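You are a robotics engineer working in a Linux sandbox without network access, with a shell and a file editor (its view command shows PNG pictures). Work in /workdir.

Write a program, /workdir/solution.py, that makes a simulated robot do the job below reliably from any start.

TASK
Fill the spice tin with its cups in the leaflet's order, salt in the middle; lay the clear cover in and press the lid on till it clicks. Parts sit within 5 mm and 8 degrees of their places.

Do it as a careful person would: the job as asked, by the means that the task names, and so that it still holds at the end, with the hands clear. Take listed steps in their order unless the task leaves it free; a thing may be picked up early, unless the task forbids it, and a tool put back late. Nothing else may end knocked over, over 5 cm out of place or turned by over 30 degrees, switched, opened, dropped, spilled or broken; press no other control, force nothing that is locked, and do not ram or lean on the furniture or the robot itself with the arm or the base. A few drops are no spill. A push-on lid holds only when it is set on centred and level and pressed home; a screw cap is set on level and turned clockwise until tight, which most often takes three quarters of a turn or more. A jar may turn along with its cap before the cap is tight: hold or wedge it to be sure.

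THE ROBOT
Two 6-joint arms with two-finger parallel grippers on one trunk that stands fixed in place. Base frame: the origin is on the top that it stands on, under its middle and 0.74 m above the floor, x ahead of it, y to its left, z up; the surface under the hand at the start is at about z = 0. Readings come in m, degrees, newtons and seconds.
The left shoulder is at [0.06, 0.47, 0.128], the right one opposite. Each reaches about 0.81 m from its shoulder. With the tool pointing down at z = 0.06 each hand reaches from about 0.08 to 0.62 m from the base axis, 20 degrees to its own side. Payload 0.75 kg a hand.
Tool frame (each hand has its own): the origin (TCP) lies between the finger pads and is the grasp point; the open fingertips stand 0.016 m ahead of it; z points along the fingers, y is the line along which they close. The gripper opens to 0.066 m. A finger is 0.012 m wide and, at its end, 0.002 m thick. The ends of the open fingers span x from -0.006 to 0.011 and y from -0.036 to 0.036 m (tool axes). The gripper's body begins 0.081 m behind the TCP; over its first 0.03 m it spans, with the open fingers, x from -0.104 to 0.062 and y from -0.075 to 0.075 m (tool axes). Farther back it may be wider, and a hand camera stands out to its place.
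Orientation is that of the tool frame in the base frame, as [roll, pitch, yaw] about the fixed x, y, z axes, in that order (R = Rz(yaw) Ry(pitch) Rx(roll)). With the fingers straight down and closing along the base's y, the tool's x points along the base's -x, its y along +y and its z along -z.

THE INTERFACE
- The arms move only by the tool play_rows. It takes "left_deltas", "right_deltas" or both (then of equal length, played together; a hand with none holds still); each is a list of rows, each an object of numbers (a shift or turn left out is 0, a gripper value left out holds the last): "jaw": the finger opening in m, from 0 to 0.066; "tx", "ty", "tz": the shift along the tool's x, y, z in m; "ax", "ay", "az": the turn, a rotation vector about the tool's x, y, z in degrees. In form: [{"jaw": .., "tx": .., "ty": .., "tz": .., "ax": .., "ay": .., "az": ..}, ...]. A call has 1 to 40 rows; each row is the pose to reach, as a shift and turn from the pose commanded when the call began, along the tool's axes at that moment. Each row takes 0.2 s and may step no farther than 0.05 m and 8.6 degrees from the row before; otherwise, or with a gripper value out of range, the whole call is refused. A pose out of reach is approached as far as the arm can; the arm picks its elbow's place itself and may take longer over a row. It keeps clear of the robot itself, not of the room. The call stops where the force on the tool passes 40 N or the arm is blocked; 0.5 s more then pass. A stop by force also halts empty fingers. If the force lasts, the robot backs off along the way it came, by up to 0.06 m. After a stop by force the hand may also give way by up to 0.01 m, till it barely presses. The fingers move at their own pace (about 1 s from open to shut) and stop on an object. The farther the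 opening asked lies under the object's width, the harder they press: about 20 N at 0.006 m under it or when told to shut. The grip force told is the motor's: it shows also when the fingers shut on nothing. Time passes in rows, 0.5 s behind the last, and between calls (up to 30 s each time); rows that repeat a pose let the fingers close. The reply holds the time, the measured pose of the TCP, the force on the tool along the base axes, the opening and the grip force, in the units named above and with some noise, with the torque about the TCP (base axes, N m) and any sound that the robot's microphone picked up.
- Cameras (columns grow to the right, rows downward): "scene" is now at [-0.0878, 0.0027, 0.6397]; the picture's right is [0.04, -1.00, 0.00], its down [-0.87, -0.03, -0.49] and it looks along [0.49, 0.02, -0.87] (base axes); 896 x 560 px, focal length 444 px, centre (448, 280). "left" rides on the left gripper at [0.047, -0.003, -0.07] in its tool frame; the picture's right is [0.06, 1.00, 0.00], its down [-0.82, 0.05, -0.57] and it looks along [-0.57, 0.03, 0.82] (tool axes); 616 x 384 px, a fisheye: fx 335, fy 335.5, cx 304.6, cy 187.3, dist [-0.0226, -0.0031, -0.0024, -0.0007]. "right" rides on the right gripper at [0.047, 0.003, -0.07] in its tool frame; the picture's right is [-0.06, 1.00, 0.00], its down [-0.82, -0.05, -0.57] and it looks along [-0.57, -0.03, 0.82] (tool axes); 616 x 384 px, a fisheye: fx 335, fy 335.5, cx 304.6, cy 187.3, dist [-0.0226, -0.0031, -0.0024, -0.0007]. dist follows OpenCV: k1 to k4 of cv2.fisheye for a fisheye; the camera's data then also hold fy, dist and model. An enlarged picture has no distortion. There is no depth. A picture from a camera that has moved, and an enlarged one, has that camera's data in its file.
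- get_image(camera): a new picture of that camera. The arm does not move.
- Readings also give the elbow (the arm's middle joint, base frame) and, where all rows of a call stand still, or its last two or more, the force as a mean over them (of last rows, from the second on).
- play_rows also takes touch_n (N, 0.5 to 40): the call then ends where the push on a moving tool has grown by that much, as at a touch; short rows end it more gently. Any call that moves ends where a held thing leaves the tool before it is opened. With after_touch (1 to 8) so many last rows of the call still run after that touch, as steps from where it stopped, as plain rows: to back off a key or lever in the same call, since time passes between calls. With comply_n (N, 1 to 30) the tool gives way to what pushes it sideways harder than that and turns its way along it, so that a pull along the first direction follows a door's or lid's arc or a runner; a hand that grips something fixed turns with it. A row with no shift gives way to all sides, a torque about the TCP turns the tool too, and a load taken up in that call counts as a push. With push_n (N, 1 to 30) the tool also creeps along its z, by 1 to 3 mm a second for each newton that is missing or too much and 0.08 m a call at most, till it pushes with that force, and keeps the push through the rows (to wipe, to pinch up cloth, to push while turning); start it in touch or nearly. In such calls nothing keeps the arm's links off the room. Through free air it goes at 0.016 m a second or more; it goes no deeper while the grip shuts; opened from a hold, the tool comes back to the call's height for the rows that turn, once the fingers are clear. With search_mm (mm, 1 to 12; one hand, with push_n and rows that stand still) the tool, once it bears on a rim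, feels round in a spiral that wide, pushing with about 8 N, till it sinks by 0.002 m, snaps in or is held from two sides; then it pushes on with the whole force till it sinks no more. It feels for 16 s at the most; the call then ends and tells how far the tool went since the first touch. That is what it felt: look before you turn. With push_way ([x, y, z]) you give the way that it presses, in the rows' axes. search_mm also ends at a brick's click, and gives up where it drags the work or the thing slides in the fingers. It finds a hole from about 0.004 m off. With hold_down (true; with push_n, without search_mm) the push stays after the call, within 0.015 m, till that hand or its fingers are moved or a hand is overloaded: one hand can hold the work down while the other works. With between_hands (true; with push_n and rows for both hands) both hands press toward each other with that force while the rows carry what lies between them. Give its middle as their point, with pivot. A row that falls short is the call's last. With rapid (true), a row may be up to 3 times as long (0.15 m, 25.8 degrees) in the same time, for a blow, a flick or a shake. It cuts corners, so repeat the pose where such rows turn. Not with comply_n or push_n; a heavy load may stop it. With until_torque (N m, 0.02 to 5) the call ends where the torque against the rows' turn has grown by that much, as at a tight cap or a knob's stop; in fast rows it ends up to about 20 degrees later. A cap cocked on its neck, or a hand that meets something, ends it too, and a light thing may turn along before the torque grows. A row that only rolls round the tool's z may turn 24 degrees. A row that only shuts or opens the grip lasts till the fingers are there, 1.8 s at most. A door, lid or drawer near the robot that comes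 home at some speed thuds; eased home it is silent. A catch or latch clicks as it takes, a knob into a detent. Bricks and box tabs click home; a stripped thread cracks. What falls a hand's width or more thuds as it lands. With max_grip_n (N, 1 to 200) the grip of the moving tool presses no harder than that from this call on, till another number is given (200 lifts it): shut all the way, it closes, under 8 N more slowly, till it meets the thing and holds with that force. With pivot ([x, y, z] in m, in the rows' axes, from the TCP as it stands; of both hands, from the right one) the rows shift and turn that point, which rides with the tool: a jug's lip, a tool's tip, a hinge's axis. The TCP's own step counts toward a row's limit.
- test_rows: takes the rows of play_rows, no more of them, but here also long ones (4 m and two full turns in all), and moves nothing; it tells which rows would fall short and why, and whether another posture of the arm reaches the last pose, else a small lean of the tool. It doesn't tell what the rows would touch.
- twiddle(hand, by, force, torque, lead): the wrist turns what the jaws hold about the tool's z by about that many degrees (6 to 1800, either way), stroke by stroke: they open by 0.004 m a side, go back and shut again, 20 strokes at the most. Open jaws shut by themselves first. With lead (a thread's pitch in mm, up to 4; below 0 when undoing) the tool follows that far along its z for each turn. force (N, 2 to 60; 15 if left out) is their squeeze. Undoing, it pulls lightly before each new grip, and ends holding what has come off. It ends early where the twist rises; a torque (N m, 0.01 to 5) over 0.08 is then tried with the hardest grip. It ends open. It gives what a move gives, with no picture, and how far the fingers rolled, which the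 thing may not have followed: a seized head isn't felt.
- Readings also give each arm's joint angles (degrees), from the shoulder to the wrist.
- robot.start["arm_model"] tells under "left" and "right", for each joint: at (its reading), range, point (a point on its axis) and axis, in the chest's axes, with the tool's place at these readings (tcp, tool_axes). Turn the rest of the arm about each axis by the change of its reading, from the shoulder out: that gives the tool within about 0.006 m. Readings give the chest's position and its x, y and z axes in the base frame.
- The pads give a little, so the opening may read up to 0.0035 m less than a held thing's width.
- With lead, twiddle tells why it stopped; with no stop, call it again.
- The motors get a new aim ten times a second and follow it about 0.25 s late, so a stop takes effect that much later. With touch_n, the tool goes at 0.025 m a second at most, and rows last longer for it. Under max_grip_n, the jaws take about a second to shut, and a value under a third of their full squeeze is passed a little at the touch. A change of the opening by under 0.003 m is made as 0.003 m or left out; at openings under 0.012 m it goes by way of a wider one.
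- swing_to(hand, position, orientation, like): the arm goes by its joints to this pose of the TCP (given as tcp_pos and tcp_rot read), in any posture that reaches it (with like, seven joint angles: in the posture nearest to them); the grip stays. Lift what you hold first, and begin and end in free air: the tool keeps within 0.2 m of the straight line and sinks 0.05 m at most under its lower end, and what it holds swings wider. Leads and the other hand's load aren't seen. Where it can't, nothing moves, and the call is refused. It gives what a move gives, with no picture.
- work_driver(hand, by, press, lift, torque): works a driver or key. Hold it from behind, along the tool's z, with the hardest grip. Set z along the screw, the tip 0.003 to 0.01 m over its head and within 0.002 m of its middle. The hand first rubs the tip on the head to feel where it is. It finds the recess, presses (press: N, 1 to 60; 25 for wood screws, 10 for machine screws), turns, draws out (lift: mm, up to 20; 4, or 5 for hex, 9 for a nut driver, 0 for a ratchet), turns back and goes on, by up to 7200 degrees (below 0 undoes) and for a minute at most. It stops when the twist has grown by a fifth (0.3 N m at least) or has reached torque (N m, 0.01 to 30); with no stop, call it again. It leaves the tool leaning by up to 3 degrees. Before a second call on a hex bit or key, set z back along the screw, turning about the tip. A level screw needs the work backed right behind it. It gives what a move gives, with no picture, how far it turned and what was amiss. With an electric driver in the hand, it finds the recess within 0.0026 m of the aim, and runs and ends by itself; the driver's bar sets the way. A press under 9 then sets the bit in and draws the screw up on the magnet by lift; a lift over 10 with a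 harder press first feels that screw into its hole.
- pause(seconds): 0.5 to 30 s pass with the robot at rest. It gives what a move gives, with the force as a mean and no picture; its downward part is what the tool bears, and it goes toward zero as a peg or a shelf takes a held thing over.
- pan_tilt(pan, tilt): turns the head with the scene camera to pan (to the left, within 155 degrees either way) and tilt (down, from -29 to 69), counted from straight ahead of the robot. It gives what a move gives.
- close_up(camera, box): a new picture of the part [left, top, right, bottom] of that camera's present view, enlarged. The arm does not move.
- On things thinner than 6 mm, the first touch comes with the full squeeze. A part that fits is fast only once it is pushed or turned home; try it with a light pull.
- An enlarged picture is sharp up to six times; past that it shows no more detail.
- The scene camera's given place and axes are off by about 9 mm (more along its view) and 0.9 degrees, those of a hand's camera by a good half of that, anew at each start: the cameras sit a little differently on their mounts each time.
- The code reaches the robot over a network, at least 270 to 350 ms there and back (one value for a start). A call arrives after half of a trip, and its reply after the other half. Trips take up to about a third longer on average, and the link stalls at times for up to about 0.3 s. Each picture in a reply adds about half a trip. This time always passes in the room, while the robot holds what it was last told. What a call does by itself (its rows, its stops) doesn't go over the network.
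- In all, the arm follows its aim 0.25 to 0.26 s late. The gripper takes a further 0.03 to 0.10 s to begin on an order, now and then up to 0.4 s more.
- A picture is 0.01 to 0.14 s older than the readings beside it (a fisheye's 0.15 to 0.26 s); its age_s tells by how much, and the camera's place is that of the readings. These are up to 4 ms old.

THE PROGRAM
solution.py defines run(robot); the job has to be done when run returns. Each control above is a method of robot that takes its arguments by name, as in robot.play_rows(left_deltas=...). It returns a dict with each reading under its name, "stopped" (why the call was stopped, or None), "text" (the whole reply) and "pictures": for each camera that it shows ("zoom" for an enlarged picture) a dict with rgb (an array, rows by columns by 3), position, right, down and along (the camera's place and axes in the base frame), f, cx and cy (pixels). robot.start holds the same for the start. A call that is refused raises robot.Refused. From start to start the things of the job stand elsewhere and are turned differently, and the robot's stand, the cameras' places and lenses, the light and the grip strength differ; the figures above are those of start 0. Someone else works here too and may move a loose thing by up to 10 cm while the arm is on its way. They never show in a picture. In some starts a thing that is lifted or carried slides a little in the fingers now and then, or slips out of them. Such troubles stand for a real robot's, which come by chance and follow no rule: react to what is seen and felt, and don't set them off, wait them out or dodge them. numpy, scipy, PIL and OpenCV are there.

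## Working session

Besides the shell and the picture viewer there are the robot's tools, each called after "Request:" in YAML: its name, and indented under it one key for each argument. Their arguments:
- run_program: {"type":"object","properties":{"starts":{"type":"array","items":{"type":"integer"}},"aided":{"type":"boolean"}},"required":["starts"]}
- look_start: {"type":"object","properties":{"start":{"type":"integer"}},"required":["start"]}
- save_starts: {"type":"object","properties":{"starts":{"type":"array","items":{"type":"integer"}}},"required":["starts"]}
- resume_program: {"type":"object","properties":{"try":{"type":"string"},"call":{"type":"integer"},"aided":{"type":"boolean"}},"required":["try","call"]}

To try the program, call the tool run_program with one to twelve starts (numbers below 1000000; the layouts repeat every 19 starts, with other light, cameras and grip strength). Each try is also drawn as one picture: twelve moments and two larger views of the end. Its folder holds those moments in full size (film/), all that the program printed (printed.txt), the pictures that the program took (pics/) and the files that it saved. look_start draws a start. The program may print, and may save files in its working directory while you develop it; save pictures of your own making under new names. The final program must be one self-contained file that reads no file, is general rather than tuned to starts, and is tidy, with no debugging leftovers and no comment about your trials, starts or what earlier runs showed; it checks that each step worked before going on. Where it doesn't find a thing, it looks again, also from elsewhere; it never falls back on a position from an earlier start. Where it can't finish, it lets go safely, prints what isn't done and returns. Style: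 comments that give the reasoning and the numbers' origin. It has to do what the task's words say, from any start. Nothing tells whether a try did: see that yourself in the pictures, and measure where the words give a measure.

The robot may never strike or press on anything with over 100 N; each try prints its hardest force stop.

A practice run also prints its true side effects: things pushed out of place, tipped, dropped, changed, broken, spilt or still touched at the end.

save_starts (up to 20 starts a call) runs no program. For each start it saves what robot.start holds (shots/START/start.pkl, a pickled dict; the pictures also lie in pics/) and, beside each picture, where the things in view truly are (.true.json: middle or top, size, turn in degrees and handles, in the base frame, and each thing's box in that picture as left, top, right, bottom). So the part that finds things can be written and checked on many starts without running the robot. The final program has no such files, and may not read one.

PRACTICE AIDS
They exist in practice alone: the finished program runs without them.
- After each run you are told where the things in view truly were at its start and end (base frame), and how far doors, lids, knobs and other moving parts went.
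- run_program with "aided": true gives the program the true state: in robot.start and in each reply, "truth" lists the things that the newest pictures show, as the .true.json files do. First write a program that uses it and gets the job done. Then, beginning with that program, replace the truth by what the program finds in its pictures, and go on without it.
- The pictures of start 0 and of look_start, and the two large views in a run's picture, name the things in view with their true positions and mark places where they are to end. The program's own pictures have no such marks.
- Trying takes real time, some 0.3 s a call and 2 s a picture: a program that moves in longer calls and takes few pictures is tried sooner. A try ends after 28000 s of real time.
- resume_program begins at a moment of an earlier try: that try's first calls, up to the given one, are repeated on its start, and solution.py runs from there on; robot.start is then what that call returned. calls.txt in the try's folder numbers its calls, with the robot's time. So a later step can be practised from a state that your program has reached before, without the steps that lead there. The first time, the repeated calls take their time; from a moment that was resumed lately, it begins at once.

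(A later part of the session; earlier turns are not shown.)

```bash
cd /workdir && cat src/p4*.py src/p5*.py
```

```text
# ---------------------------------------------------------------- planning

HOVER = 0.06            # the hand looks at a part from this far back
CARRY_FOOT = 0.102      # carried parts clear the tin's rim by 28 mm
HEADINGS = np.arange(-180, 180, 5.0)
FALLEN = 40             # a cup that leans by more lies on its side, or on its head


def hold(shape, lean, ahead, depth):
    """A part in tool axes, gripped across its axis.  The fingers lean against the axis,
    and the middle of their pads lies ahead of it and under the part's top by so much."""
    to_tool = down(0, lean).T
    return Part(shape, PAD + to_tool @ [-ahead, 0, depth], to_tool @ Z)


def holds_for(part):
    """The holds to choose from, each with what it costs.  A lean adds reach, keeps the fingers
    off the tin's wall, and lets a fallen cup be stood up.  An offset or shallow grip keeps them
    off the next cups.  Where a lying cup leaves no room at its sides, it is taken by its ends."""
    holds = []
    for lean in [*range(-20, 36, 5), *range(-35, -136, -10), *range(45, 136, 10)]:
        if part.shape is not CUP:
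            variants = {(0, 0.0055): 0}
        elif -20 <= lean <= 35:
            variants = {(0, 0.015): 0, (0, 0.01): 0.4, (0, 0.0065): 1, (0.003, 0.0055): 1.5, (-0.003, 0.0055): 1.5}
        else:
            variants = {(0.003 * np.sign(lean), depth): 1 for depth in (0.01, 0.019)}
        holds += [(hold(part.shape, lean, ahead, depth), cost + 0.5 * (lean < 0))    # the camera sees less then
                  for (ahead, depth), cost in variants.items()
                  if ahead * lean >= 0 and abs(abs(lean) - part.tilt) < 70]
    if part.shape is CUP and part.tilt > FALLEN:
        holds += [(Part(CUP, PAD + 0.018 * Z + CUP.height / 2 * axis, axis), 2) for axis in (Y, -Y)]
    return holds


def hand_for(part, held, heading):
    """The pose (or poses) of a hand that holds `held` just where `part` is."""
    upright = align(down(0) @ held.axis, Z) @ down(0)
    axes = align(Z, part.axis) @ spin(heading, Z) @ upright
    return pose(part.top - axes @ held.top, axes)


class Stop:
    """One end of a move: the named part as it stands there, and what stands round it."""

    def __init__(self, scene, name, part, drops=(0,)):
        self.part, self.board = part, scene.board
        self.drops = drops      # how far over its place it may be let go
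        self.others = [other for key, other in scene.parts.items() if key != name]
        self.in_tin = part.shape is CUP and inside(scene.tin, part)
        # Where it is, at carrying height, on its way in or out.  It passes the tin's rim well inside it.
        level = part if part.tilt > FALLEN else replace(part, axis=Z)
        inward = 0.25 * self.in_tin * (scene.tin.middle - part.middle)
        self.above = level.moved(pose([*inward[:2], max(CARRY_FOOT - level.lowest, 0.02)]))

    def opening(self, held):
        """Between the cups in the tin there is room for 2 mm a side only."""
        return min(width_of(held) + (0.004 if self.in_tin and self.part.tilt < FALLEN else 0.02), WIDE_OPEN)

    def gaps(self, points):
        """For each set of points, how near it comes to anything else."""
        x, y, z = np.moveaxis(apply(inverse(self.board), points), -1, 0)
        floor = z - BOARD_TOP * (abs(x) < BOARD_HALF[0] + 0.005) * (abs(y) < BOARD_HALF[1] + 0.005)
        # The leaflet leans back from the board's far edge by 30 degrees; some of that is kept as a margin.
        leaflet = np.maximum(BOARD_HALF[0] + 0.003 + 0.4 * z - x, abs(y) - LEAFLET_HALF)
        near = [other for other in self.others if norm(other.top - self.part.top) < other.shape.radius + 0.25]
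        return np.min([floor + 0.005, leaflet] + [other.gap(points) for other in near], (0, 2))

    def costs(self, arm, held, drop):
        """For each heading, how awkward it is to stand here with this hold."""
        poses = pose(drop * Z) @ hand_for(self.part, held, HEADINGS)
        hovers = poses @ pose(-HOVER * Z)
        slant = np.degrees(np.arccos(np.clip(-poses[:, 2, 2], -1, 1)))
        costs = np.maximum(arm.strain(poses), arm.strain(hand_for(self.above, held, HEADINGS)))
        costs += drop / 0.006 + (slant / 42) ** 2
        costs[np.isinf(arm.strain(hovers)) | (slant > 70)] = np.inf
        possible = np.isfinite(costs)
        if possible.any():
            gaps = np.minimum(self.gaps(apply(poses[possible], finger_points(self.opening(held)))),
                              self.gaps(np.hstack([apply(T[possible], BODY) for T in (poses, hovers)])) - 0.008)
            ample, least = (0.004, -0.001) if self.in_tin else (0.012, 0.001)
            tight = np.maximum(ample - gaps, 0) / (ample - least)
            costs[possible] += np.where(tight > 1, np.inf, 6 * tight ** 2)
        return costs

    def best(self, arm, held):
        """The least cost of standing here with this hold, and its heading and drop."""
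        costs = np.array([self.costs(arm, held, drop) for drop in self.drops])
        drop, heading = np.unravel_index(costs.argmin(), costs.shape)
        return costs.min(), HEADINGS[heading], self.drops[drop]

    def takes(self, arms, holds=None):
        """The ways to take the part from here, the easiest first."""
        takes = []
        for arm, (held, extra) in product(arms, holds or holds_for(self.part)):
            cost, heading, _ = self.best(arm, held)
            if np.isfinite(cost):
                takes.append(Take(cost + extra, self, arm, held, heading))
        return sorted(takes, key=lambda take: take.cost)

    def easiest(self, takes):
        """The take after which the part is put down here most easily, or None."""
        chosen, least = None, np.inf
        for take in takes:
            if take.cost < least and (cost := take.cost + self.best(take.arm, take.held)[0]) < least:
                chosen, least = take, cost
        return chosen


@dataclass
class Take:
    cost: float
    source: Stop
    arm: Arm
    held: Part
    heading: float


# ---------------------------------------------------------------- the scene camera

# The spices' colours under white light, as red, green and blue.
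SPICES = {"salt": (237, 237, 230), "oregano": (128, 146, 81), "chilli": (172, 60, 46), "turmeric": (241, 190, 66),
          "cumin": (100, 70, 47), "peppercorn": (77, 72, 66), "coriander": (189, 162, 112)}
SPICE_DEPTH = 0.009     # under the cup's rim
# A cup with one side over the board's edge leans by up to some 25 degrees.
CUP_AXES = [Z] + leaning([12, 24], 8)


def hue(colour):
    """Red and blue against green, and brightness, as logarithms: so a change of
    light shifts all alike.  Brightness varies with shadow and counts for less."""
    red, green, blue = np.log(np.asarray(colour) + 10.0).T
    return np.stack([red - green, 0.7 * (blue - green), 0.35 * green], -1)


def at_height(point, eye, z):
    """Where the line of sight to a point passes this height."""
    return eye + (point - eye) * (z - eye[2]) / (point[2] - eye[2])


def inside(tin, part):
    return norm((part.middle - tin.top)[:2]) < TIN_BORE - 0.01


def cup_outline(cup, tin, eye):
    outline = cup.outline()
    return outline.only(past(tin, eye, outline.points))


def spice_colour(view, cup, tin):
    points = np.vstack([cup.circle(radius, SPICE_DEPTH, 24) for radius in (0.004, 0.008, 0.012, 0.016)])
    points = points[past(tin, view.eye, points)]
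    colours = view.colours(points) if len(points) else np.empty((0, 3))
    colours = colours[~np.isnan(colours[:, 0])]
    return hue(np.median(colours, 0)) if len(colours) else np.full(3, 9.0)


def mouth_signs(view, cup, name, tin):
    """Two signs that a cup's top end is its mouth: the edge where the spice meets the far
    wall, and the spice's colour there.  None if the view does not look into that end."""
    edge = cup.ring(SPICE_DEPTH, 0.027, 0.027, 96)
    sights = view.eye - edge.points
    through = edge.points + SPICE_DEPTH * sights / (sights @ cup.axis)[:, None]
    shown = (norm(through - cup.top) < 0.025) & past(tin, view.eye, edge.points)
    if unit(view.eye - cup.top) @ cup.axis < 0.4 or shown.sum() < 15:
        return None
    return fit(view, edge.only(shown), cup.top, [0.0005] * 3 + [0] * 3, 3)[1], spice_colour(view, cup, tin) - hue(SPICES[name])


def match_spices(names, colours, merits=0):
    """For each of these spices, the index of the colour that matches it best, allowing for
    the light's colour.  Merits, for each spice and colour, weigh in; poor matches are left out."""
    known = hue([SPICES[name] for name in names])
    light = np.zeros(3)
    for _ in range(3):
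        misfit = norm(colours[None] - light - known[:, None])
        spices, picks = linear_sum_assignment(np.minimum(misfit, 0.6) - merits)
        light = np.median(colours[picks] - known[spices], 0)
    return {names[spice]: pick for spice, pick in zip(spices, picks) if misfit[spice, pick] < 0.45}


def board_outline():
    corners = np.c_[BOARD_HALF * [[1, 1], [-1, 1], [-1, -1], [1, -1]], np.zeros(4)]
    return Outline.join([Outline.edge(corners[k - 1], corners[k], 20) for k in range(4)])


class Scene:
    """What stands where, as the scene camera sees it."""
    # The corners of four overlapping close-ups of the table within the arms' reach.
    QUARTERS = [((x0, y0), (x1, y1)) for x0, x1 in ((-0.06, 0.26), (0.24, 0.58))
                for y0, y1 in ((-0.52, 0.01), (-0.01, 0.52))]

    def __init__(self, robot):
        self.robot = robot
        self.parts = {}
        self.mount = np.eye(4)      # the camera's true place, in the axes of its given one
        self.whole = self.board = None

    @property
    def tin(self):
        return self.parts["tin"]

    def aim(self, pan, tilt):
        self.robot.pan_tilt(pan=pan, tilt=tilt)
        picture = self.robot.get_image(camera="scene")["pictures"]["scene"]
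        self.whole = View(picture, View.given_place(picture) @ self.mount)

    def close_up(self, points):
        pixels = self.whole.project(points)
        box = np.clip([pixels.min(0), pixels.max(0)], 0, self.whole.image.shape[1::-1])
        picture = self.robot.close_up(camera="scene", box=box.ravel().tolist())["pictures"]["zoom"]
        return View(picture, View.given_place(picture) @ self.mount)

    def close_up_over(self, low, high):
        corners = product((low[0] - 0.03, high[0] + 0.03), (low[1] - 0.03, high[1] + 0.03), [0.04])
        return self.close_up(np.array(list(corners)))

    def close_up_of(self, part, margin=0.015):
        return self.close_up(np.vstack([part.circle(part.shape.radius + margin, depth) for depth in (-0.02, 0.03)]))

    def find_tin(self):
        """Find the tin, and level the camera on it: its rim is a level circle at a known height."""
        rim = BOARD_TOP + TIN.height
        heights = rim + np.array([0, -0.02, 0.02, -0.04, 0.04])     # the camera may be far off along its view
        for _, rough in search(self.whole, TIN, (0.05, -0.4), (0.55, 0.4), 4, heights, doubt=(0.015, 2)):
            view = self.close_up_of(rough, 0.03)
            tin, quality = fit_part(view, replace(rough, axis=Z), 0.015, 2, 0.01)
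            lid = Part(LID, tin.top + LID.rings[-1][0] * Z, Z)      # its ring is as large as the tin's rim
            if quality > max(TIN.least, fit_part(view, lid, 0.01, 2, 0.005)[1]) and between(tin.axis, Z) < 5:
                if "tin" not in self.parts:
                    along = view.place[:3, 2]
                    change = pose(along * (rim - tin.top[2]) / along[2]) @ about(tin.top, align(tin.axis, Z))
                    self.mount = inverse(view.place) @ change @ view.place
                    self.whole.place, tin = change @ self.whole.place, tin.moved(change)
                self.parts["tin"] = Part(TIN, at_height(tin.top, self.whole.eye, rim), Z)
                return
        if "tin" not in self.parts:     # else the lid may hide it; the hands check it in any case
            raise Trouble("the tin was not found")

    def find_board(self):
        top_view = TopView(self.whole, (0, -0.6), (0.7, 0.6), BOARD_TOP)
        turns = [pose(axes=spin(angle, Z)) for angle in range(-15, 16)]
        for place, which in top_view.peaks([board_outline().moved(T) for T in turns], 1):
            rough = pose(place) @ turns[which]
            motion, quality = fit(self.whole, board_outline().moved(rough), place, [0.004, 0.004, 0.002, 0, 0, 1], 6)
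            if quality > 0.3:
                self.board = pose(-BOARD_TOP * Z) @ motion @ rough
                return
        raise Trouble("the board was not found")

    def read_leaflet(self):
        """Each spice's angle in the ring (None for the middle), in the order of filling.  The leaflet's
        steps fill the ring clockwise from the left; its last drawing shows it from above at half size."""
        angles = 90 - 60 * np.arange(6)
        middles = RING / 2 * toward(angles)
        circles = [(0 * Z, TIN.radius / 2)] + [(middle, CUP.radius / 2) for middle in middles]
        drawing = Outline.join([Part(CUP, middle, Z).ring(0, radius, radius, 32) for middle, radius in circles])
        sheet = self.board @ pose([BOARD_HALF[0] + 0.02, 0, 0], spin(-60, Y))
        low, high = np.array([[-0.02, -0.27], [0.17, -0.04]])
        view = self.close_up(apply(sheet, np.array(list(product(*zip(low, high), [0])))))
        view.place = inverse(sheet) @ view.place
        for place, _ in TopView(view, low, high, 0).peaks([drawing], 3):
            motion, quality = fit(view, drawing.moved(pose(place)), place, [0.004, 0.004, 0.02, 3, 3, 3], 12)
            discs = [Part(CUP, place + middle, Z).moved(motion).circle(0.007) for middle in middles]
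            printed = np.nan_to_num([np.median(view.colours(disc), 0) for disc in discs])
            picks = match_spices(list(SPICES)[1:], hue(printed / 0.6))      # the print is that much darker
            if quality > 0.45 and len(picks) == len(angles):
                return {"salt": None, **{name: angles[picks[name]] for name in sorted(picks, key=picks.get)}}
        raise Trouble("the leaflet was not read")

    def printed(self, part):
        """Whether this is one of the leaflet's drawings."""
        x, y, _ = apply(inverse(self.board), part.top)
        return x > BOARD_HALF[0] and abs(y) < LEAFLET_HALF + 0.05

    def survey(self):
        """Find the cups, the lid and the cover, wherever they are."""
        found = {CUP: [], LID: [], COVER: []}
        for low, high in self.QUARTERS:
            view = self.close_up_over(low, high)
            for shape, count, axes in ((CUP, 10, CUP_AXES), (LID, 2, [Z]), (COVER, 4, [Z])):
                for quality, part in search(view, shape, low, high, count, [BOARD_TOP + shape.height], axes):
                    if not self.printed(part) and not inside(self.tin, part) and abs(part.foot[2]) < 0.035:
                        colour = spice_colour(view, part, self.tin) if shape is CUP else None
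                        found[shape].append((quality, part, colour))
        before, self.parts = self.parts, {"tin": self.tin}
        for name, shape, least in (("lid", LID, 0.4), ("cover", COVER, 0.3)):
            free = [(quality, part) for quality, part, _ in found[shape] if quality > least
                    and all(norm((part.top - other.top)[:2]) > 0.1 for other in self.parts.values())]
            if free:
                self.parts[name] = max(free, key=lambda entry: entry[0])[1]
        self.name_cups(found[CUP] + self.cups_in_tin(), before)

    def fallen(self, view, name, low, high):
        """What search_fallen finds of a part, less what would sink into the table or into other parts."""
        shape = {"cover": COVER, "lid": LID}.get(name, CUP)
        others = [other for key, other in self.parts.items() if key != name]
        found = []
        for quality, part in search_fallen(view, shape, low, high, self.tin):
            points = np.vstack([part.outline().points, part.middle, part.circle(shape.grip_width / 2, shape.height)])
            if (quality > 0.3 and -0.015 < part.lowest < 0.085 and not self.printed(part)
                    and all(other.gap(points).min() > -0.008 for other in others)):
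                found.append((quality, part))
        return found

    def suspects(self, name):
        """Where a part that the survey has missed may lie, the likeliest first."""
        areas = self.QUARTERS + [(self.tin.top - 0.09, self.tin.top + 0.09)]
        found = [entry for area in areas for entry in self.fallen(self.close_up_over(*area), name, *area)[:3]]
        closer = []
        for _, rough in sorted(found, key=lambda entry: -entry[0]):
            if len(closer) < 4 and all(norm(rough.middle - part.middle) > 0.02 for _, part in closer):
                view = self.close_up_of(rough, 0.03)
                closer += self.fallen(view, name, rough.middle - 0.02, rough.middle + 0.02)[:1]
        return [part for quality, part in sorted(closer, key=lambda entry: -entry[0]) if quality > 0.35]

    def measure(self, name):
        """Measure a loose part in a close-up of its own, trying each way that it may lean.
        Returns whether it is there."""
        part = self.parts.get(name)
        if part is None or part.shape is CUP and inside(self.tin, part):
            return part is not None
        view = self.close_up_of(part)
        axes = [part.axis] + (CUP_AXES[:1] + CUP_AXES[9:] if part.shape is CUP else [])
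        part, quality = max((fit_part(view, replace(part, axis=axis), 0.005, 5, 0.008) for axis in axes),
                            key=lambda result: result[1])
        self.parts[name] = replace(part, axis=Z) if part.tilt < 4 else part
        return quality > part.shape.least

    def shows(self, part):
        """Whether the cover or the lid sits in its place.  Of the cover, only the knob shows in the tin."""
        view = self.close_up_of(self.tin)
        outline = part.outline_from(view.eye)
        if part.shape is COVER:
            outline = outline.only(norm((outline.points - part.top)[:, :2]) < 0.02)
        motion, quality = fit(view, outline, part.top, [0.003, 0.003, 0.002, 1, 1, 0], 25)
        seen = part.moved(motion)
        return quality > 0.3 and norm(seen.top - part.top) < 0.005 and seen.tilt < 3

    def cups_in_tin(self):
        view = self.close_up_of(self.tin)
        cups = []
        middle = self.seat(None).top
        heights = middle[2] + np.array([0, CUP.height])     # one that has dropped may stand on the others
        for quality, rough in search(view, CUP, middle - 0.065, middle + 0.065, 12, heights):
            if quality > 0.2 and inside(self.tin, rough):
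                cup, quality = self.fit_in_tin(view, rough)
                cups.append((quality, cup, spice_colour(view, cup, self.tin)))
        return cups

    def names_in_tin(self):
        return [name for name, part in self.parts.items() if part.shape is CUP and inside(self.tin, part)]

    def check_tin(self):
        """Measure the tin and the cups in it again, in one close-up."""
        view = self.close_up_of(self.tin)
        tin, quality = fit_part(view, self.tin, (0.003, 0.003, 0.0003), 0.2, 0.012)
        if quality < 0.45:
            raise Trouble("the tin is not where it was")
        self.parts["tin"] = Part(TIN, np.r_[tin.top[:2], self.tin.top[2]], Z)
        for name in self.names_in_tin():
            self.parts[name], quality = self.fit_in_tin(view, self.parts[name])
            if quality < 0.33:
                raise Trouble(f"the {name} cup is not where it was put")

    def fit_in_tin(self, view, rough):
        """A cup in the tin.  One that stands on the floor is measured best at the floor's known height."""
        outline = cup_outline(rough, self.tin, view.eye)
        motion, quality = fit(view, outline, rough.top, [0.004] * 3 + [5, 5, 0], 30)
        cup, floor = rough.moved(motion), self.seat(None).top[2]
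        if abs(cup.top[2] - floor) < 0.006 and between(cup.axis, Z) < 4:
            cup = Part(CUP, at_height(cup.top, view.eye, floor), Z)
            motion, quality = fit(view, cup_outline(cup, self.tin, view.eye), cup.top, [0.001, 0.001, 0, 0, 0, 0], 3)
            cup = cup.moved(motion)
        return cup, quality

    def name_cups(self, candidates, before):
        """Name the cups by their spices' colours.  One that stands where a cup stood is likely that one."""
        cups = []
        for entry in sorted(candidates, key=lambda entry: -entry[0]):
            if entry[0] > 0.33 and all(other[1].gap(entry[1].middle) > 0.01 for other in cups):
                cups.append(entry)
        if cups:
            merits = [[0.5 * min(quality, 0.7) + 0.15 * (name in before and norm(before[name].top - cup.top) < 0.01)
                       for quality, cup, _ in cups] for name in SPICES]
            colours = np.array([colour for _, _, colour in cups])
            for name, pick in match_spices(list(SPICES), colours, np.array(merits)).items():
                self.parts[name] = cups[pick][1]

    def seat(self, angle):
        """A cup in its place: in the middle (None), or in the ring at this angle."""
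        offset = 0 if angle is None else RING * self.board[:3, :3] @ toward(angle)
        return Part(CUP, self.tin.foot + offset + (TIN_FLOOR + CUP.height) * Z, Z)

    def room_at(self, angle, name):
        """The spot within 2 mm of a seat that best clears the other cups' rims, on which a cup
        would catch.  The wall is higher and only guides it, so it needs no margin."""
        seat = self.seat(angle)
        shifts = np.array(list(product(*[np.arange(-0.002, 0.0021, 0.00025)] * 2, [0])))
        tops = seat.top + shifts[norm(shifts) < 0.0021]
        costs = norm(tops - seat.top) ** 2
        costs[norm((tops - self.tin.top)[:, :2]) > TIN_BORE - CUP.radius] = np.inf
        for other in set(self.names_in_tin()) - {name}:
            gaps = norm((tops - self.parts[other].top)[:, :2]) - 2 * CUP.radius
            costs += 3 * np.maximum(0.0035 - gaps, 0) ** 2
        return Part(CUP, tops[costs.argmin()], Z)
```

```bash
cd /workdir && cat src/p6*.py
```

```text
# ---------------------------------------------------------------- the job

STEPS = ("filling the tin", "laying the cover in", "pressing the lid on")


class Job:
    def __init__(self, robot):
        self.arms = [Arm(robot, side) for side in ("left", "right")]
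        self.scene = Scene(robot)
        self.order = None           # see Scene.read_leaflet
        self.steps_done = 0
        self.nudges = Counter()
        self.take = None            # how the part in the hand was taken

    # ---- what a hand's camera measures

    def sight(self, arm, name, part):
        """A part that is about to be gripped."""
        seen, quality = fit_part(arm.look(), part, 0.005, 3, 0.012, self.scene.tin)
        if quality < part.shape.least:
            raise Trouble(f"the {name} is not where it was")
        return replace(seen, axis=Z) if seen.tilt < 3 else seen

    def check_hold(self, arm, name):
        """Measure how the part sits in the fingers now.  Returns the picture, with the part masked out."""
        for _ in range(2):
            if not arm.holds():
                raise Trouble(f"the {name} has slipped out of the fingers")
            view = arm.look(masked=arm.held.shape is not CUP)      # a cup is all between the fingers
            T = arm.pose
            part = arm.held.moved(T)
            clear = copy.deepcopy(view)
            if part.shape is COVER:     # the tin's rim would be taken for the cover's faint edge
                clear.mask(*self.scene.tin.opaque())
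            # Between flat pads it can only slide in their plane, and swing about the line between them.
            motion, quality = fit(clear, part.outline_from(view.eye), apply(T, PAD),
                                  [0.003, 0.001, 0.004, 1.5, 4, 1.5], 45, T[:3, :3])
            if quality > part.shape.least:
                break
            arm.set_jaw(0)
        else:
            raise Trouble(f"the {name} does not sit in the fingers as it should")
        part = part.moved(motion)
        arm.held = part.moved(inverse(T))
        view.mask(*part.opaque(), *arm.finger_pieces(T))
        return view

    def sight_place(self, arm, name, place):
        """Where this arm sees a place in the tin, past the part that it holds.
        The cups that are in the tin already give further rims to go by."""
        view, tin = self.check_hold(arm, name), self.scene.tin
        outline = Outline.join([tin.outline(192)] + [cup_outline(self.scene.parts[other], tin, view.eye)
                                                     for other in self.scene.names_in_tin()])
        outline = outline.only(~np.isnan(view.colours(outline.points)[:, 0]))
        if len(outline.points) < 25:    # all but hidden: go by the scene camera
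            return place
        motion, quality = fit(view, outline, place.top, [0.002] * 3 + [0.5] * 3, 25)
        if quality < 0.3:
            raise Trouble("the tin is not where it was")
        return place.moved(motion)

    def views_of(self, point, distance, wishes):
        """Pictures of a point by the nearer hand that can take them."""
        for arm in sorted(self.arms, key=lambda arm: norm(point - arm.link.shoulder)):
            views = []
            for T in arm.viewpoints(point, distance, wishes):
                arm.travel(T)
                views.append(arm.look())
            if views:
                arm.travel(arm.rest_pose())
                return views
        return []

    def suspects(self, name):
        """Where a missing part may be: first by the scene camera, then by the hands, all over the table."""
        yield from self.scene.suspects(name)
        for x, y in product((0.42, 0.15), (-0.3, 0, 0.3)):
            point = np.array([x, y, 0.03])
            for view in self.views_of(point, 0.3, [(-90 * np.sign(y + 0.01), -20)]):
                yield from [part for quality, part in self.scene.fallen(view, name, point - 0.17, point + 0.17)[:2]
                            if quality > 0.4]

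    def find(self, name):
        """Look for a part that has fallen over or is hidden.  It counts as found once a hand's camera
        agrees; that looks from both ends of its axis, to tell a cup's mouth from its foot."""
        tin = self.scene.tin
        for part in self.suspects(name):
            heading = heading_of(part.axis)
            views = self.views_of(part.middle, 0.19 + part.shape.radius, [(heading, 15), (heading + 180, 15)])
            fits = [fit_part(view, part, 0.006, 4, 0.012, tin) for view in views]
            agreeing = [(view, seen, quality) for view, (seen, quality) in zip(views, fits)
                        if quality > 0.35 and norm(seen.middle - part.middle) < 0.018
                        and between(seen.axis, part.axis) < 10]
            if agreeing:
                part = max(agreeing, key=lambda entry: entry[2])[1]
                if part.shape is CUP:
                    part = self.mouth_up(name, part, agreeing)
                self.scene.parts[name] = part
                return
        raise Trouble(f"the {name} was not found")

    def mouth_up(self, name, part, agreeing):
        return part

    # ---- picking up and putting down

    def approach(self, take, name, opening):
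        """Bring the fingers to a part, measuring it twice on the way.  Returns it as measured."""
        arm, part = take.arm, take.source.part
        arm.set_jaw(take.source.opening(take.held))
        arm.travel(hand_for(part, take.held, take.heading) @ pose(-HOVER * Z))
        part = self.sight(arm, name, part)
        arm.step(hand_for(part, take.held, take.heading) @ pose(-0.035 * Z))
        part = self.sight(arm, name, part)
        if opening < arm.opening - 0.003:
            arm.set_jaw(opening)
        T = hand_for(part, take.held, take.heading)
        if abs(arm.ease(T, -T[:3, 2])) > 0.005:
            raise Trouble(f"the fingers did not get down to the {name}")
        return part

    def pick(self, take, name):
        arm, source = take.arm, take.source
        part = self.approach(take, name, source.opening(take.held))
        arm.set_jaw(0)
        if abs(arm.opening - width_of(take.held)) > 0.006:
            arm.set_jaw(source.opening(take.held))
            raise Trouble(f"the fingers did not close on the {name}")
        arm.held, arm.clicked = part.moved(inverse(arm.pose)), False
        self.take = take
        del self.scene.parts[name]
        arm.step(pose((0.045 if source.in_tin else 0.025) * Z) @ arm.pose)
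        if part.tilt < FALLEN:
            self.check_hold(arm, name)
        arm.travel(hand_for(source.above, arm.held, take.heading))

    def put_down(self, arm, stop, heading):
        """Set the held part down outside the tin, where some millimetres do not matter."""
        arm.travel(hand_for(stop.above, arm.held, heading))
        arm.ease(hand_for(stop.part, arm.held, heading), aside=0.005)
        self.release(arm, stop.opening(arm.held))

    def lower(self, arm, name, goal, gate, slack):
        """Carry the held part over its goal in the tin, and lower it till at most `slack` is
        left.  Its foot first stops at the height `gate`, just over what it could catch on."""
        cost, heading, drop = goal.best(arm, arm.held)
        if np.isinf(cost):
            raise Trouble(f"the {name} cannot be put in as it is held")
        arm.travel(hand_for(goal.above, arm.held, heading))
        rise, aside = gate - goal.part.foot[2], np.zeros(3)
        T = pose(rise * Z) @ hand_for(self.sight_place(arm, name, goal.part), arm.held, heading)
        arm.ease(T, unit(apply(arm.pose - T, arm.held.foot)), 0.002)
        for _ in range(3):
            place = self.sight_place(arm, name, goal.part).moved(pose(aside))
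            T = hand_for(place, arm.held, heading)
            arm.ease(pose(rise * Z) @ T, aside=0.0008)
            if drop + arm.ease(pose(drop * Z) @ T, stride=0.012) < slack:
                return
            self.check_hold(arm, name)      # it may have slid down in the fingers, and so be in already
            part = arm.held.moved(arm.pose)
            left = (part.top - place.top)[2]
            if left < slack:
                return
            if between(part.axis, place.axis) > 0.7:    # it tips away from what it has caught on
                aside += 0.0012 * unit(part.axis - place.axis)
            arm.step(pose((rise - left + 0.003) * Z) @ arm.pose)
        raise Trouble(f"the {name} catches on something on its way in")

    def release(self, arm, opening):
        arm.set_jaw(opening)
        arm.held = None
        self.withdraw(arm)

    def withdraw(self, arm):
        """Back out along the fingers, and go to rest."""
        if arm.pose[2, 3] < 0.16:
            arm.step(arm.pose @ pose(-0.025 * Z))
            arm.step(arm.pose @ pose(-(HOVER - 0.025) * Z), 0.02)
        arm.travel(arm.rest_pose())

    def clear_hands(self):
        """Put back what a hand still holds, and bring both to rest."""
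        for arm in self.arms:
            if arm.holds():
                arm.step(pose(max(CARRY_FOOT - arm.held.moved(arm.pose).lowest, 0.005) * Z) @ arm.pose)
                self.put_down(arm, self.take.source, self.take.heading)
            elif arm.pose[2, 3] < 0.16:
                self.withdraw(arm)
            arm.swing_to_rest()

    def free_spots(self, name):
        """Points on the board with room for this part round them; roomy and near ones first."""
        part = self.scene.parts[name]
        x, y = BOARD_HALF - part.shape.radius - 0.015
        spots = apply(self.scene.board, np.array(list(product(np.linspace(-x, x, 4), np.linspace(-y, y, 11),
                                                              [BOARD_TOP]))))
        gaps = np.min([norm((spots - other.middle)[:, :2]) - other.shape.radius - part.shape.radius
                       for key, other in self.scene.parts.items() if key != name], 0)
        merits = np.minimum(gaps, 0.06) - 0.1 * norm(spots - part.top)
        return [spots[k] for k in np.argsort(-merits) if gaps[k] > 0.015]

    def relays(self, name):
        """Places to put a part down at on its way, each with the stop that must follow.  A cup that cannot
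        be stood up at once is first laid down with its mouth toward a shoulder, the easiest way to lie."""
        part, spots = self.scene.parts[name], self.free_spots(name)
        shape = part.shape

        def standing(spot):
            return Stop(self.scene, name, Part(shape, spot + shape.height * Z, Z))

        for spot in spots:
            yield standing(spot), self.goal(name)
        if shape is CUP:
            for spot, arm in product(spots, self.arms):
                axis = toward(heading_of(arm.link.shoulder - spot))
                lying = Part(CUP, spot + CUP.radius * Z + CUP.height / 2 * axis, axis)
                yield Stop(self.scene, name, lying), standing(spot)

    def relay(self, name):
        """Move a part that cannot go straight to its place to a free spot on the board."""
        takes = Stop(self.scene, name, self.scene.parts[name]).takes(self.arms)
        for stop, following in self.relays(name):
            take = stop.easiest(takes)
            if take and following.easiest(stop.takes(self.arms)):
                self.pick(take, name)
                self.put_down(take.arm, stop, stop.best(take.arm, take.held)[1])
                self.scene.survey()
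                return
        raise Trouble(f"no hand can move the {name}")

    # ---- the steps

    def goal(self, name):
        tin = self.scene.tin
        if name == "lid":
            return Stop(self.scene, name, Part(LID, tin.top + (LID.height - LID_SKIRT) * Z, Z))
        if name == "cover":
            return Stop(self.scene, name, Part(COVER, self.scene.seat(None).top + COVER.height * Z, Z))
        # Between close neighbours there is no room for the fingertips, and a cup that
        # is two thirds in can only slide down into its place: it may be let go early.
        return Stop(self.scene, name, self.scene.room_at(self.order[name], name), (0, 0.004, 0.008))

    def fetch(self, name):
        """Pick a part up so that it can go to its place.  Returns the arm, or
        None if the part could only be moved to where that will be possible."""
        if not self.scene.measure(name):
            self.find(name)
        part = self.scene.parts[name]
        goal = self.goal(name)
        take = goal.easiest(Stop(self.scene, name, part).takes(self.arms))
        taken = part.shape is CUP and any(other.gap(goal.part.middle) < CUP.radius - 0.004 for other in goal.others)
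        if take is None or taken or part.tilt > FALLEN:
            self.relay(name)
            return None
        self.pick(take, name)
        return take.arm

    def put_cup(self, name):
        if arm := self.fetch(name):
            goal = self.goal(name)
            self.lower(arm, name, goal, goal.part.top[2] + 0.007, 0.014)
            self.release(arm, goal.opening(arm.held))
            self.scene.parts[name] = goal.part
            self.scene.check_tin()

    def nudge(self, name):
        """Shift a cup to its seat.  There is no room to grip it, so the fingertips
        go 6 mm into its mouth, which is clear of the spice, and spread till they fill it."""
        self.nudges[name] += 1
        cup, seat = self.scene.parts[name], self.scene.seat(self.order[name])
        source = Stop(self.scene, name, cup)
        source.others = [self.scene.tin]
        takes = source.takes(self.arms, [(hold(CUP, lean, 0, 0.001), 0) for lean in range(-10, 31, 5)])
        if not takes:
            raise Trouble(f"no hand can reach into the {name} cup")
        arm = takes[0].arm
        seen = self.approach(takes[0], name, 0.03)
        arm.set_jaw(0.042)
        for _ in range(2):
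            arm.step(pose(seat.top - cup.top) @ hand_for(seen, takes[0].held, takes[0].heading), 0.003)
        self.release(arm, 0.03)
        self.scene.parts[name] = seat
        self.scene.check_tin()

    def fill(self):
        """One move toward a full tin.  What is out of order is set right before the next cup goes in."""
        cups = {name: self.scene.parts.get(name) for name in self.order}
        misses = {name: norm(cups[name].top - self.scene.seat(self.order[name]).top)
                  for name in self.scene.names_in_tin()}
        lost = [name for name, cup in cups.items() if cup is None]
        # The camera measures a cup to about 1 mm, so 3.5 mm keeps it within the 5 mm allowed.
        off = [name for name, miss in misses.items() if miss > 0.0035 or cups[name].tilt > 0]
        strays = [name for name in off if misses[name] > 0.02 or cups[name].tilt > 0 or self.nudges[name] > 3]
        waiting = [name for name in cups if name not in misses]
        if strays:      # these may hide others
            self.put_cup(max(strays, key=lambda name: cups[name].top[2]))
            self.nudges.clear()
        elif lost:
            self.find(lost[0])
            self.relay(lost[0])
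        elif off:
            self.nudge(max(off, key=misses.get))
        elif waiting:
            self.put_cup(waiting[0])
        else:
            self.steps_done += 1

    def put_cover(self):
        if arm := self.fetch("cover"):
            goal = self.goal("cover")
            self.lower(arm, "cover", goal, self.scene.tin.top[2] + 0.02, 0.005)
            self.release(arm, goal.opening(arm.held))
            if not self.scene.shows(goal.part):
                raise Trouble("the cover does not lie in its place")
            self.steps_done += 1

    def put_lid(self):
        if arm := self.fetch("lid"):
            goal = self.goal("lid")
            self.lower(arm, "lid", goal, self.scene.tin.top[2] + 0.007, 0.0045)
            # The arm is a spring of about 1 N/mm: lower its command till the lid clicks.
            touching = arm.aim
            for depth in np.arange(0.004, 0.08, 0.004):
                if arm.clicked or arm.push > 32 or arm.play([pose(-depth * Z) @ touching])["stopped"]:
                    break
            arm.play([touching])
            if not arm.clicked:
                raise Trouble("the lid did not click")
            self.release(arm, goal.opening(arm.held))
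            if not self.scene.shows(goal.part):
                raise Trouble("the lid has clicked, but does not sit in its place")
            self.steps_done += 1

    def work(self):
        """Take stock, and go on from wherever the job stands."""
        self.clear_hands()
        self.scene.aim(0, 60)
        self.scene.find_tin()
        self.scene.find_board()
        self.order = self.order or self.scene.read_leaflet()
        for arm in self.arms:
            if not arm.calibrated:
                calibrate(arm, self.scene.tin)
                arm.travel(arm.rest_pose())
        self.scene.survey()
        for _ in range(20):     # a job without mishaps takes ten moves
            (self.fill, self.put_cover, self.put_lid)[self.steps_done]()
            if self.steps_done == len(STEPS):
                return
        raise Trouble("the moves make no headway")


def run(robot):
    job = Job(robot)
    troubles = Counter()
    # Mishaps come by chance, so many are borne; the same one five times over will not go away.
    while troubles.total() < 20 and max(troubles.values(), default=0) < 5:
        try:
            job.work()
            print("Done: the cups, the cover and the lid are in their places.")
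            return
        except (Trouble, robot.Refused) as trouble:
            print("Trouble:", trouble)
            troubles[str(trouble)] += 1
            for arm in job.arms:
                arm.shunned.append(arm.pose)
    try:
        job.clear_hands()
    except (Trouble, robot.Refused) as trouble:
        print("Trouble:", trouble)
    print("Not done:", ", ".join(STEPS[job.steps_done:]))
```

```bash
cd /workdir && cat b.sh lg.sh devtail.py tail_job.py tail_drop.py dev.py t13.py t6.py ed.py; ls runs | tail -40; ls
```

```text
#!/bin/bash
cat src/p*.py devtail.py ${1:-tail_job.py} > solution.py; python -m pyflakes solution.py 2>/dev/null | grep -v redefinition | head; python -c "import ast;ast.parse(open('solution.py').read())"
#!/bin/bash
# lg.sh RUN [grep -v pattern]: compact log
cat runs/$1*/log.txt | grep -v "fit_part<<genexpr>\|fit_in_tin<\|find_tin\|find_board\|find_mount\|<check_tin" | grep -v "${2:-zzzz}" | sed 's/ sd \[.*//; s/  */ /g' | cut -c1-220
# ======== development only
import pickle, time, traceback
np.set_printoptions(precision=4,suppress=True,linewidth=220)
import builtins
_LOG=open('log.txt','w')
def print(*a,**k):
    builtins.print(*a,file=_LOG,flush=True)
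    if a and str(a[0]).startswith(('Trouble','Not done','Done')): builtins.print('t=%.0f'%DEV['t'],*a)
DEV=dict(n=0,fits=[],truth={},calls=[],t=0)
class Proxy:
    def __init__(s,robot): s.r=robot; s.start=robot.start; s.Refused=robot.Refused; s.note(robot.start)
    def note(s,rep):
        for t in rep.get('truth') or []: DEV['truth'][t['name']]=t
        for k,p in (rep.get('pictures') or {}).items(): p['tag']='%03d_%s'%(DEV['n']+sum(c[1]=='pan_tilt' for c in DEV['calls']),k)
        DEV['t']=rep.get('t',DEV['t'])
    def __getattr__(s,name):
        f=getattr(s.r,name)
        def g(**kw):
            DEV['n']+=1; rep=f(**kw); s.note(rep)
            DEV['calls'].append((DEV['n'],name,kw,{k:v for k,v in rep.items() if k!='pictures'}))
            if name=='play_rows':
                extra=[l for l in rep['text'].split('\n') if not l.startswith(('t:','left_','right_','chest','head','left joints','right joints'))]
                if extra: print('   [%d]'%DEV['n'],' / '.join(extra)[:300])
            return rep
        return g
_vi=View.__init__
def _init(s,picture,place): _vi(s,picture,place); s.tag=picture.get('tag')
View.__init__=_init
_fit=fit
def fit(view,outline,pivot,doubt,reach,axes=np.eye(3),**k):
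    m,q=_fit(view,outline,pivot,doubt,reach,axes,**k)
    import sys
    fr=sys._getframe(1); who=fr.f_code.co_name+'<'+fr.f_back.f_code.co_name
    if 'search' not in who:
        DEV['fits'].append(dict(tag=view.tag,who=who,place=view.place.copy(),mask=np.packbits(np.isnan(view.image[...,0])),outline=(outline.points,outline.along,outline.half),pivot=pivot,doubt=doubt,reach=reach,axes=axes,motion=m,q=q))
        print('   fit',view.tag,who,'q %.2f'%q,'shift',np.round((apply(m,pivot)-pivot)*1e3,1),'turn',np.round(turn_of(m),1))
    return m,q
_step=Arm.step
def _st(s,T,*a,**k):
    p0=s.pose; _step(s,T,*a,**k); e=(s.pose-T)[:3,3]*1e3; A=spin(s.angles[0],Z)
    print('   step[%d] z %.1f err r,t,z'%(DEV['n'],s.pose[2,3]*1e3),np.round(e@A,1),'rot',np.round(turn_of(s.pose[:3,:3]@T[:3,:3].T)@A,1),'way',s.way[:3],'trim',np.round(s.trim[:3],2),'bend %.0f'%s.angles[2])
Arm.step=_st
def true_rel():
    T=DEV['truth']
    if 'round spice tin' not in T: return
    c=np.array(T['round spice tin']['centre']); out=['tin %s'%c]
    for n,t in T.items():
        d=np.array(t.get('centre',[9,9,9]))-c
        if norm(d[:2])<0.09 and 'round' not in n and 'board' not in n: out.append('%s r%.0f a%.1f z%.0f t%s'%(n[:4],norm(d[:2])*1e3,heading_of(d),t['centre'][2]*1e3,t.get('tilt')))
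    print('   TRUE',' | '.join(out))
def dev_run(f,robot):
    try: f(Proxy(robot))
    except Exception: print(traceback.format_exc()); builtins.print(traceback.format_exc()[-400:])
    finally: pickle.dump(DEV,open("dev.pkl","wb"))

_so=solve_offsets
def solve_offsets(a,tin,s):
    m=_so(a,tin,s); print('CAL',a.side,len(s),'miss %.1f'%(m*1e3),a.offsets.round(1),(a.shift*1e3).round(1),((a.mount-a.given_mount)[:3,3]*1e3).round(1),turn_of(inverse(a.given_mount)@a.mount).round(1)); return m
_ch=Job.check_hold
def _c(s,arm,name):
    v=_ch(s,arm,name); print('   held',name,(arm.held.top*1e3).round(1),'axis',np.degrees(arm.held.axis[:2]).round(1),'op',arm.opening); return v
Job.check_hold=_c
_ct=Scene.check_tin
def _t(s,*a):
    names=s.names_in_tin(); r=_ct(s,*a); true_rel(); print('   SEEN',' | '.join('%s r%.1f a%.1f z%.1f t%.0f'%(n[:4],norm((s.parts[n].top-s.tin.top)[:2])*1e3,heading_of(s.parts[n].top-s.tin.top),s.parts[n].top[2]*1e3,between(s.parts[n].axis,Z)) for n in names)); return r
Scene.check_tin=_t
_run=run
def run(robot): dev_run(_run,robot)
def _go(robot):
    job=Job(robot); job.clear_hands(); S=job.scene
    S.aim(0,60); S.find_tin(); S.find_board(); job.order=S.read_leaflet()
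    for arm in job.arms:
        calibrate(arm,S.tin); arm.travel(arm.rest_pose())
    S.survey()
    rng=np.random.default_rng(int(abs(robot.start['left_tcp_pos'][0])*1e4))
    names=list(job.order); k=int(rng.integers(0,6))
    def record(name,key):
        S.aim(0,60); t=DEV['truth'][key]; off=S.tin.middle-DEV['truth']['round spice tin']['centre']; c=np.array(t['centre'])+off
        builtins.print(name,'tilt',t['tilt'],'r %.0f'%(1e3*norm((c-S.tin.top)[:2])),end='; ')
        if t['tilt']<30 and key.endswith('cup') and not t['centre'][2]>0.04: return c,True
        c=c+np.r_[rng.uniform(-.015,.015,2),0]; R=0.07 if key.endswith('cup') else 0.13
        vs=[S.close_up(np.array(list(product((c[0]-R,c[0]+R),(c[1]-R,c[1]+R),(0,0.08)))))]
        views=[(v.tag,v.place,None) for v in vs]
        for arm in job.arms:
            for T in arm.viewpoints(c,0.19 if key.endswith('cup') else .25)[:2]:
                arm.travel(T); v=arm.look(); views.append((v.tag,v.place,arm.finger_pieces(arm.pose)))
            arm.travel(arm.rest_pose())
        DEV.setdefault('views',[]).append(dict(name=name,key=key,truth=dict(DEV['truth']),off=off,board=S.board,views=views,parts={n:(p.top,p.axis) for n,p in S.parts.items()}))
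        return c,False
    fallen=[]
    for i,name in enumerate(names+['cover','lid']):
      try:
        if i<k:
            job.put_cup(name); continue
        if name not in S.parts or i>k+3 and i<7: continue
        S.measure(name); part=S.parts[name]; cup=part.shape is CUP
        takes=Stop(S,name,part).takes(job.arms,[(hold(CUP,30,0,0.015),0)] if cup else None)
        if not takes: continue
        arm=takes[0].arm
        for _ in range(300):
            if not cup: p=S.tin.top+rng.uniform(0.01,0.12)*toward(rng.uniform(0,360))+0.045*Z
            elif i==k: p=S.tin.top+rng.uniform(0,0.045)*toward(rng.uniform(0,360))+rng.uniform(0.04,0.06)*Z
            else:
                p=np.array([rng.uniform(0.1,0.45),rng.uniform(-.35,.35),rng.uniform(.07,.11)])
                if any(norm((p-o.top)[:2])<o.shape.radius+0.06 for o in S.parts.values()) or any(norm((p-o)[:2])<0.1 for o in fallen): continue
            T=pose(p,down(rng.uniform(-180,180),rng.uniform(-45,-20))) if cup else hand_for(Part(part.shape,p+0.02*Z,Z),takes[0].held,rng.uniform(-180,180))
            if arm.strain(T[None])[0]<1.5: break
        else: continue
        if name=='lid' and 'cover' not in S.parts and rng.random()<0.5: continue
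        job.pick(takes[0],name)
        arm.travel(pose((0.16-p[2])*Z)@T); arm.step(T); job.release(arm,WIDE_OPEN)
        c,up=record(name,name+' cup' if cup else {'cover':'clear cover','lid':'spice tin lid'}[name]); fallen.append(c)
        if up: S.parts[name]=Part(CUP,c+0.019*Z,Z)
      except Trouble as t:
        print('Trouble',t); job.clear_hands(); S.parts.pop(name,None)
    builtins.print()
def run(robot): dev_run(_go,robot)
import json,glob,sys,time,pickle,os
from PIL import Image
for f in sorted(glob.glob('/workdir/src/p[0-9]*.py')): exec(compile(open(f).read(),f,'exec'))
from mont import mont
np.set_printoptions(precision=4,suppress=True,linewidth=200)
def loadpic(f):
    p=json.load(open(f.replace('.png','.json'))); p={k:(np.array(v) if isinstance(v,list) else v) for k,v in p.items()}
    p['rgb']=np.array(Image.open(f).convert('RGB')); return p
def truth_of(s):
    T={}
    for f in glob.glob(f'/workdir/shots/{s%19}/pics/*.true.json'):
        for t in json.load(open(f))['things']: T[t['name']]=t
    return T
def draw(view,outl,img=None,col=(0,255,0)):
    img=np.nan_to_num(view.image).astype(np.uint8) if img is None else img
    for sg in (-1,1):
        for u in view.project(outl.points+sg*outl.half):
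            if 0<=u[0]<img.shape[1]-1 and 0<=u[1]<img.shape[0]-1: img[int(round(u[1])),int(round(u[0]))]=col
    return img
def picfile(run,tag):
    D=pickle.load(open(f'{run}/dev.pkl','rb')); fs=sorted(f for f in glob.glob(f'{run}/pics/*.png') if not os.path.basename(f).startswith('000'))
    tags=['%03d'%(c[0]+sum(d[1]=='pan_tilt' for d in D['calls'][:c[0]])) for c in D['calls'] if c[1] in('get_image','close_up')]
    return fs[tags.index(tag[:3])]
def replay(run,i,show=True):
    D=pickle.load(open(f'{run}/dev.pkl','rb')) if isinstance(run,str) else run
    F=D['fits'][i]; p=loadpic(picfile(run,F['tag'])); v=View(p,F['place'])
    m=np.unpackbits(F['mask'])[:v.image[...,0].size].reshape(v.image.shape[:2])>0
    raw=p['rgb'].copy(); raw[m]=raw[m]//2+[60,0,60]; v.image[m]=np.nan
    O=Outline(*F['outline']); img=draw(v,O,raw,(255,0,0)); img=draw(v,O.moved(F['motion']),img)
    return v,O,F,img
def fits(run,tag):
    D=pickle.load(open(f'{run}/dev.pkl','rb')); return [i for i,F in enumerate(D['fits']) if F['tag'].startswith(tag)]
def show(run,tags,cols=2,scale=1.0):
    ims=[]
    for t in tags:
        img=None
        for i in fits(run,t):
            v,O,F,im=replay(run,i)
            img=im if img is None else draw(v,O.moved(F['motion']),img)
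        ims.append(img if img is not None else picfile(run,t))
    mont(ims,'pics/a.png',cols,scale)
class Fake:
    """replays a run's scene pictures: close_up gives the recorded one with the nearest box"""
    Refused=KeyError
    def __init__(s,run,first=0,last=10**9):
        s.D=pickle.load(open(run+'/dev.pkl','rb')); s.start=pickle.load(open('/workdir/shots/0/start.pkl','rb'))
        fs=sorted(f for f in glob.glob(f'{run}/pics/*.png') if not os.path.basename(f).startswith('000'))
        cs=[c for c in s.D['calls'] if c[1] in('get_image','close_up')]
        s.recs=[(c,f) for c,f in zip(cs,fs) if first<=c[0]<=last and c[2]['camera']=='scene']
    def pan_tilt(s,**k): pass
    def get_image(s,camera): return dict(pictures={camera:loadpic([f for c,f in s.recs if c[1]=='get_image'][0])})
    def close_up(s,camera,box):
        c,f=min(((c,f) for c,f in s.recs if c[1]=='close_up'),key=lambda e:norm(np.subtract(e[0][2]['box'],box)))
        s.last=f; return dict(pictures=dict(zoom=loadpic(f)))
def true_part(T,n): return [v for k,v in T.items() if n in k and (n!='tin' or 'round' in k)][0]
def drop_cases(pat='runs/024*'):
    out=[]
    for r in sorted(glob.glob(pat)):
        D=pickle.load(open(r+'/dev.pkl','rb'))
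        for V in D.get('views',[]):
            shape={'cover':COVER,'lid':LID}.get(V['name'],CUP); sh=lambda n:{'cover':COVER,'lid':LID,'tin':TIN}.get(n,CUP)
            views=[]
            for tag,place,fingers in V['views']:
                p=loadpic(picfile(r,tag)); v=View(p,place); v.rgb=p['rgb']; v.tag=tag
                if fingers is not None: v.mask(*fingers)
                views.append(v)
            t=V['truth'][V['key']]
            out.append(dict(run=r[-2:],name=V['name'],shape=shape,views=views,parts={n:Part(sh(n),*ta) for n,ta in V['parts'].items()},centre=np.array(t['centre'])+V['off'],tilt=t['tilt'],board=V['board']))
    return out
def crop(v,c,r,part=None,size=200,img=None):
    img=v.rgb.copy() if img is None else img
    u=v.project(c); R=int(r*v.focal[0]/norm(c-v.eye)); k=size/(2*R)
    im=cv2.warpAffine(img,np.array([[k,0,size/2-k*u[0]],[0,k,size/2-k*u[1]]]),(size,size),flags=cv2.INTER_AREA)
    if part is not None:
        for w in (v.project(part.outline_from(v.eye).points)-u)*k+size/2:
            if 0<=w[0]<size-1 and 0<=w[1]<size-1: im[int(w[1]),int(w[0])]=(0,255,0)
        cv2.circle(im,tuple(((v.project(part.top)-u)*k+size/2).astype(int)),2,(255,0,255),-1)
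    return im
from dev import *
# suspects on recorded surveys
ims=[]
for run,name in (('020_start10','oregano'),('018_start2','cumin')):
    D=pickle.load(open(f'runs/{run}/dev.pkl','rb')); first=[c[0] for c in D['calls'] if c[1]=='pan_tilt'][-1]
    R=Fake('runs/'+run,first); S=Scene(R); S.aim(0,60); S.find_tin(); S.find_board(); S.survey(); T=D['truth']
    off=S.tin.middle-true_part(T,'tin')['centre']; print(run,list(S.parts))
    t0=time.time()
    for area in S.QUARTERS+[(S.tin.top-0.09,S.tin.top+0.09)]:
        v=S.close_up_over(*area); v.rgb=loadpic(R.last)['rgb']; F=S.fallen(v,name,*area)[:3]
        print('  ',['q%.2f e%.0f t%.0f'%(q,1e3*norm(p.middle-off-T[name+' cup']['centre']),p.tilt) for q,p in F])
        ims+=[crop(v,p.middle,0.06,p) for q,p in F[:2]]
    print(time.time()-t0)
mont(ims,'pics/a.png',6,1)
exec(open('dev.py').read())
run=sorted(glob.glob('runs/'+sys.argv[1]+'*'))[0]
show(run,sys.argv[2:],2 if len(sys.argv)<7 else 3,1.3 if len(sys.argv)<7 else 1)

def edit(f,*pairs):
    s=open(f).read()
    for a,b in pairs:
        assert s.count(a)==1,(f,s.count(a),a)
        s=s.replace(a,b)
    open(f,'w').write(s)
def cut(f,a,b,new):
    s=open(f).read(); i=s.index(a); j=s.index(b,i) if b else len(s)
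    open(f,'w').write(s[:i]+new+s[j:])
P1,P2,P3,P4,P5,P6=('src/p%s.py'%n for n in('1_base','2_vision','3_arm','4_plan','5_scene','6_job'))
017_start0
018_start1
018_start2
018_start3
019_start3
019_start4
020_start10
020_start11
020_start13
020_start15
020_start16
020_start18
020_start4
020_start5
020_start6
020_start7
020_start8
020_start9
021_start10
022_start5
023_start19
023_start20
023_start21
023_start22
023_start23
023_start24
023_start25
023_start26
023_start27
023_start28
023_start29
023_start30
024_start31
024_start32
024_start33
024_start34
024_start35
024_start36
024_start37
024_start38
an1.py
an2.py
an3.py
an4.py
an5.py
an6.py
an7.py
an8.py
an9.py
b.sh
cases.pkl
colours.pkl
dev.py
devtail.py
devtail_fric.py
ed.py
kin.py
lg.sh
lib0.py
mont.py
old
pics
runs
shots
solution.py
src
start0
t1.py
t10.py
t11.py
t12.py
t13.py
t2.py
t3.py
t4.py
t5.py
t6.py
t7.py
t8.py
t9.py
tail_base.py
tail_drop.py
tail_job.py
tail_probe.py
tail_survey.py
tf.py
vis0.py
vis1.py
```

```bash
cd /workdir && cp -r src old/src_025pre && ./b.sh
```

```text
(no output)
```

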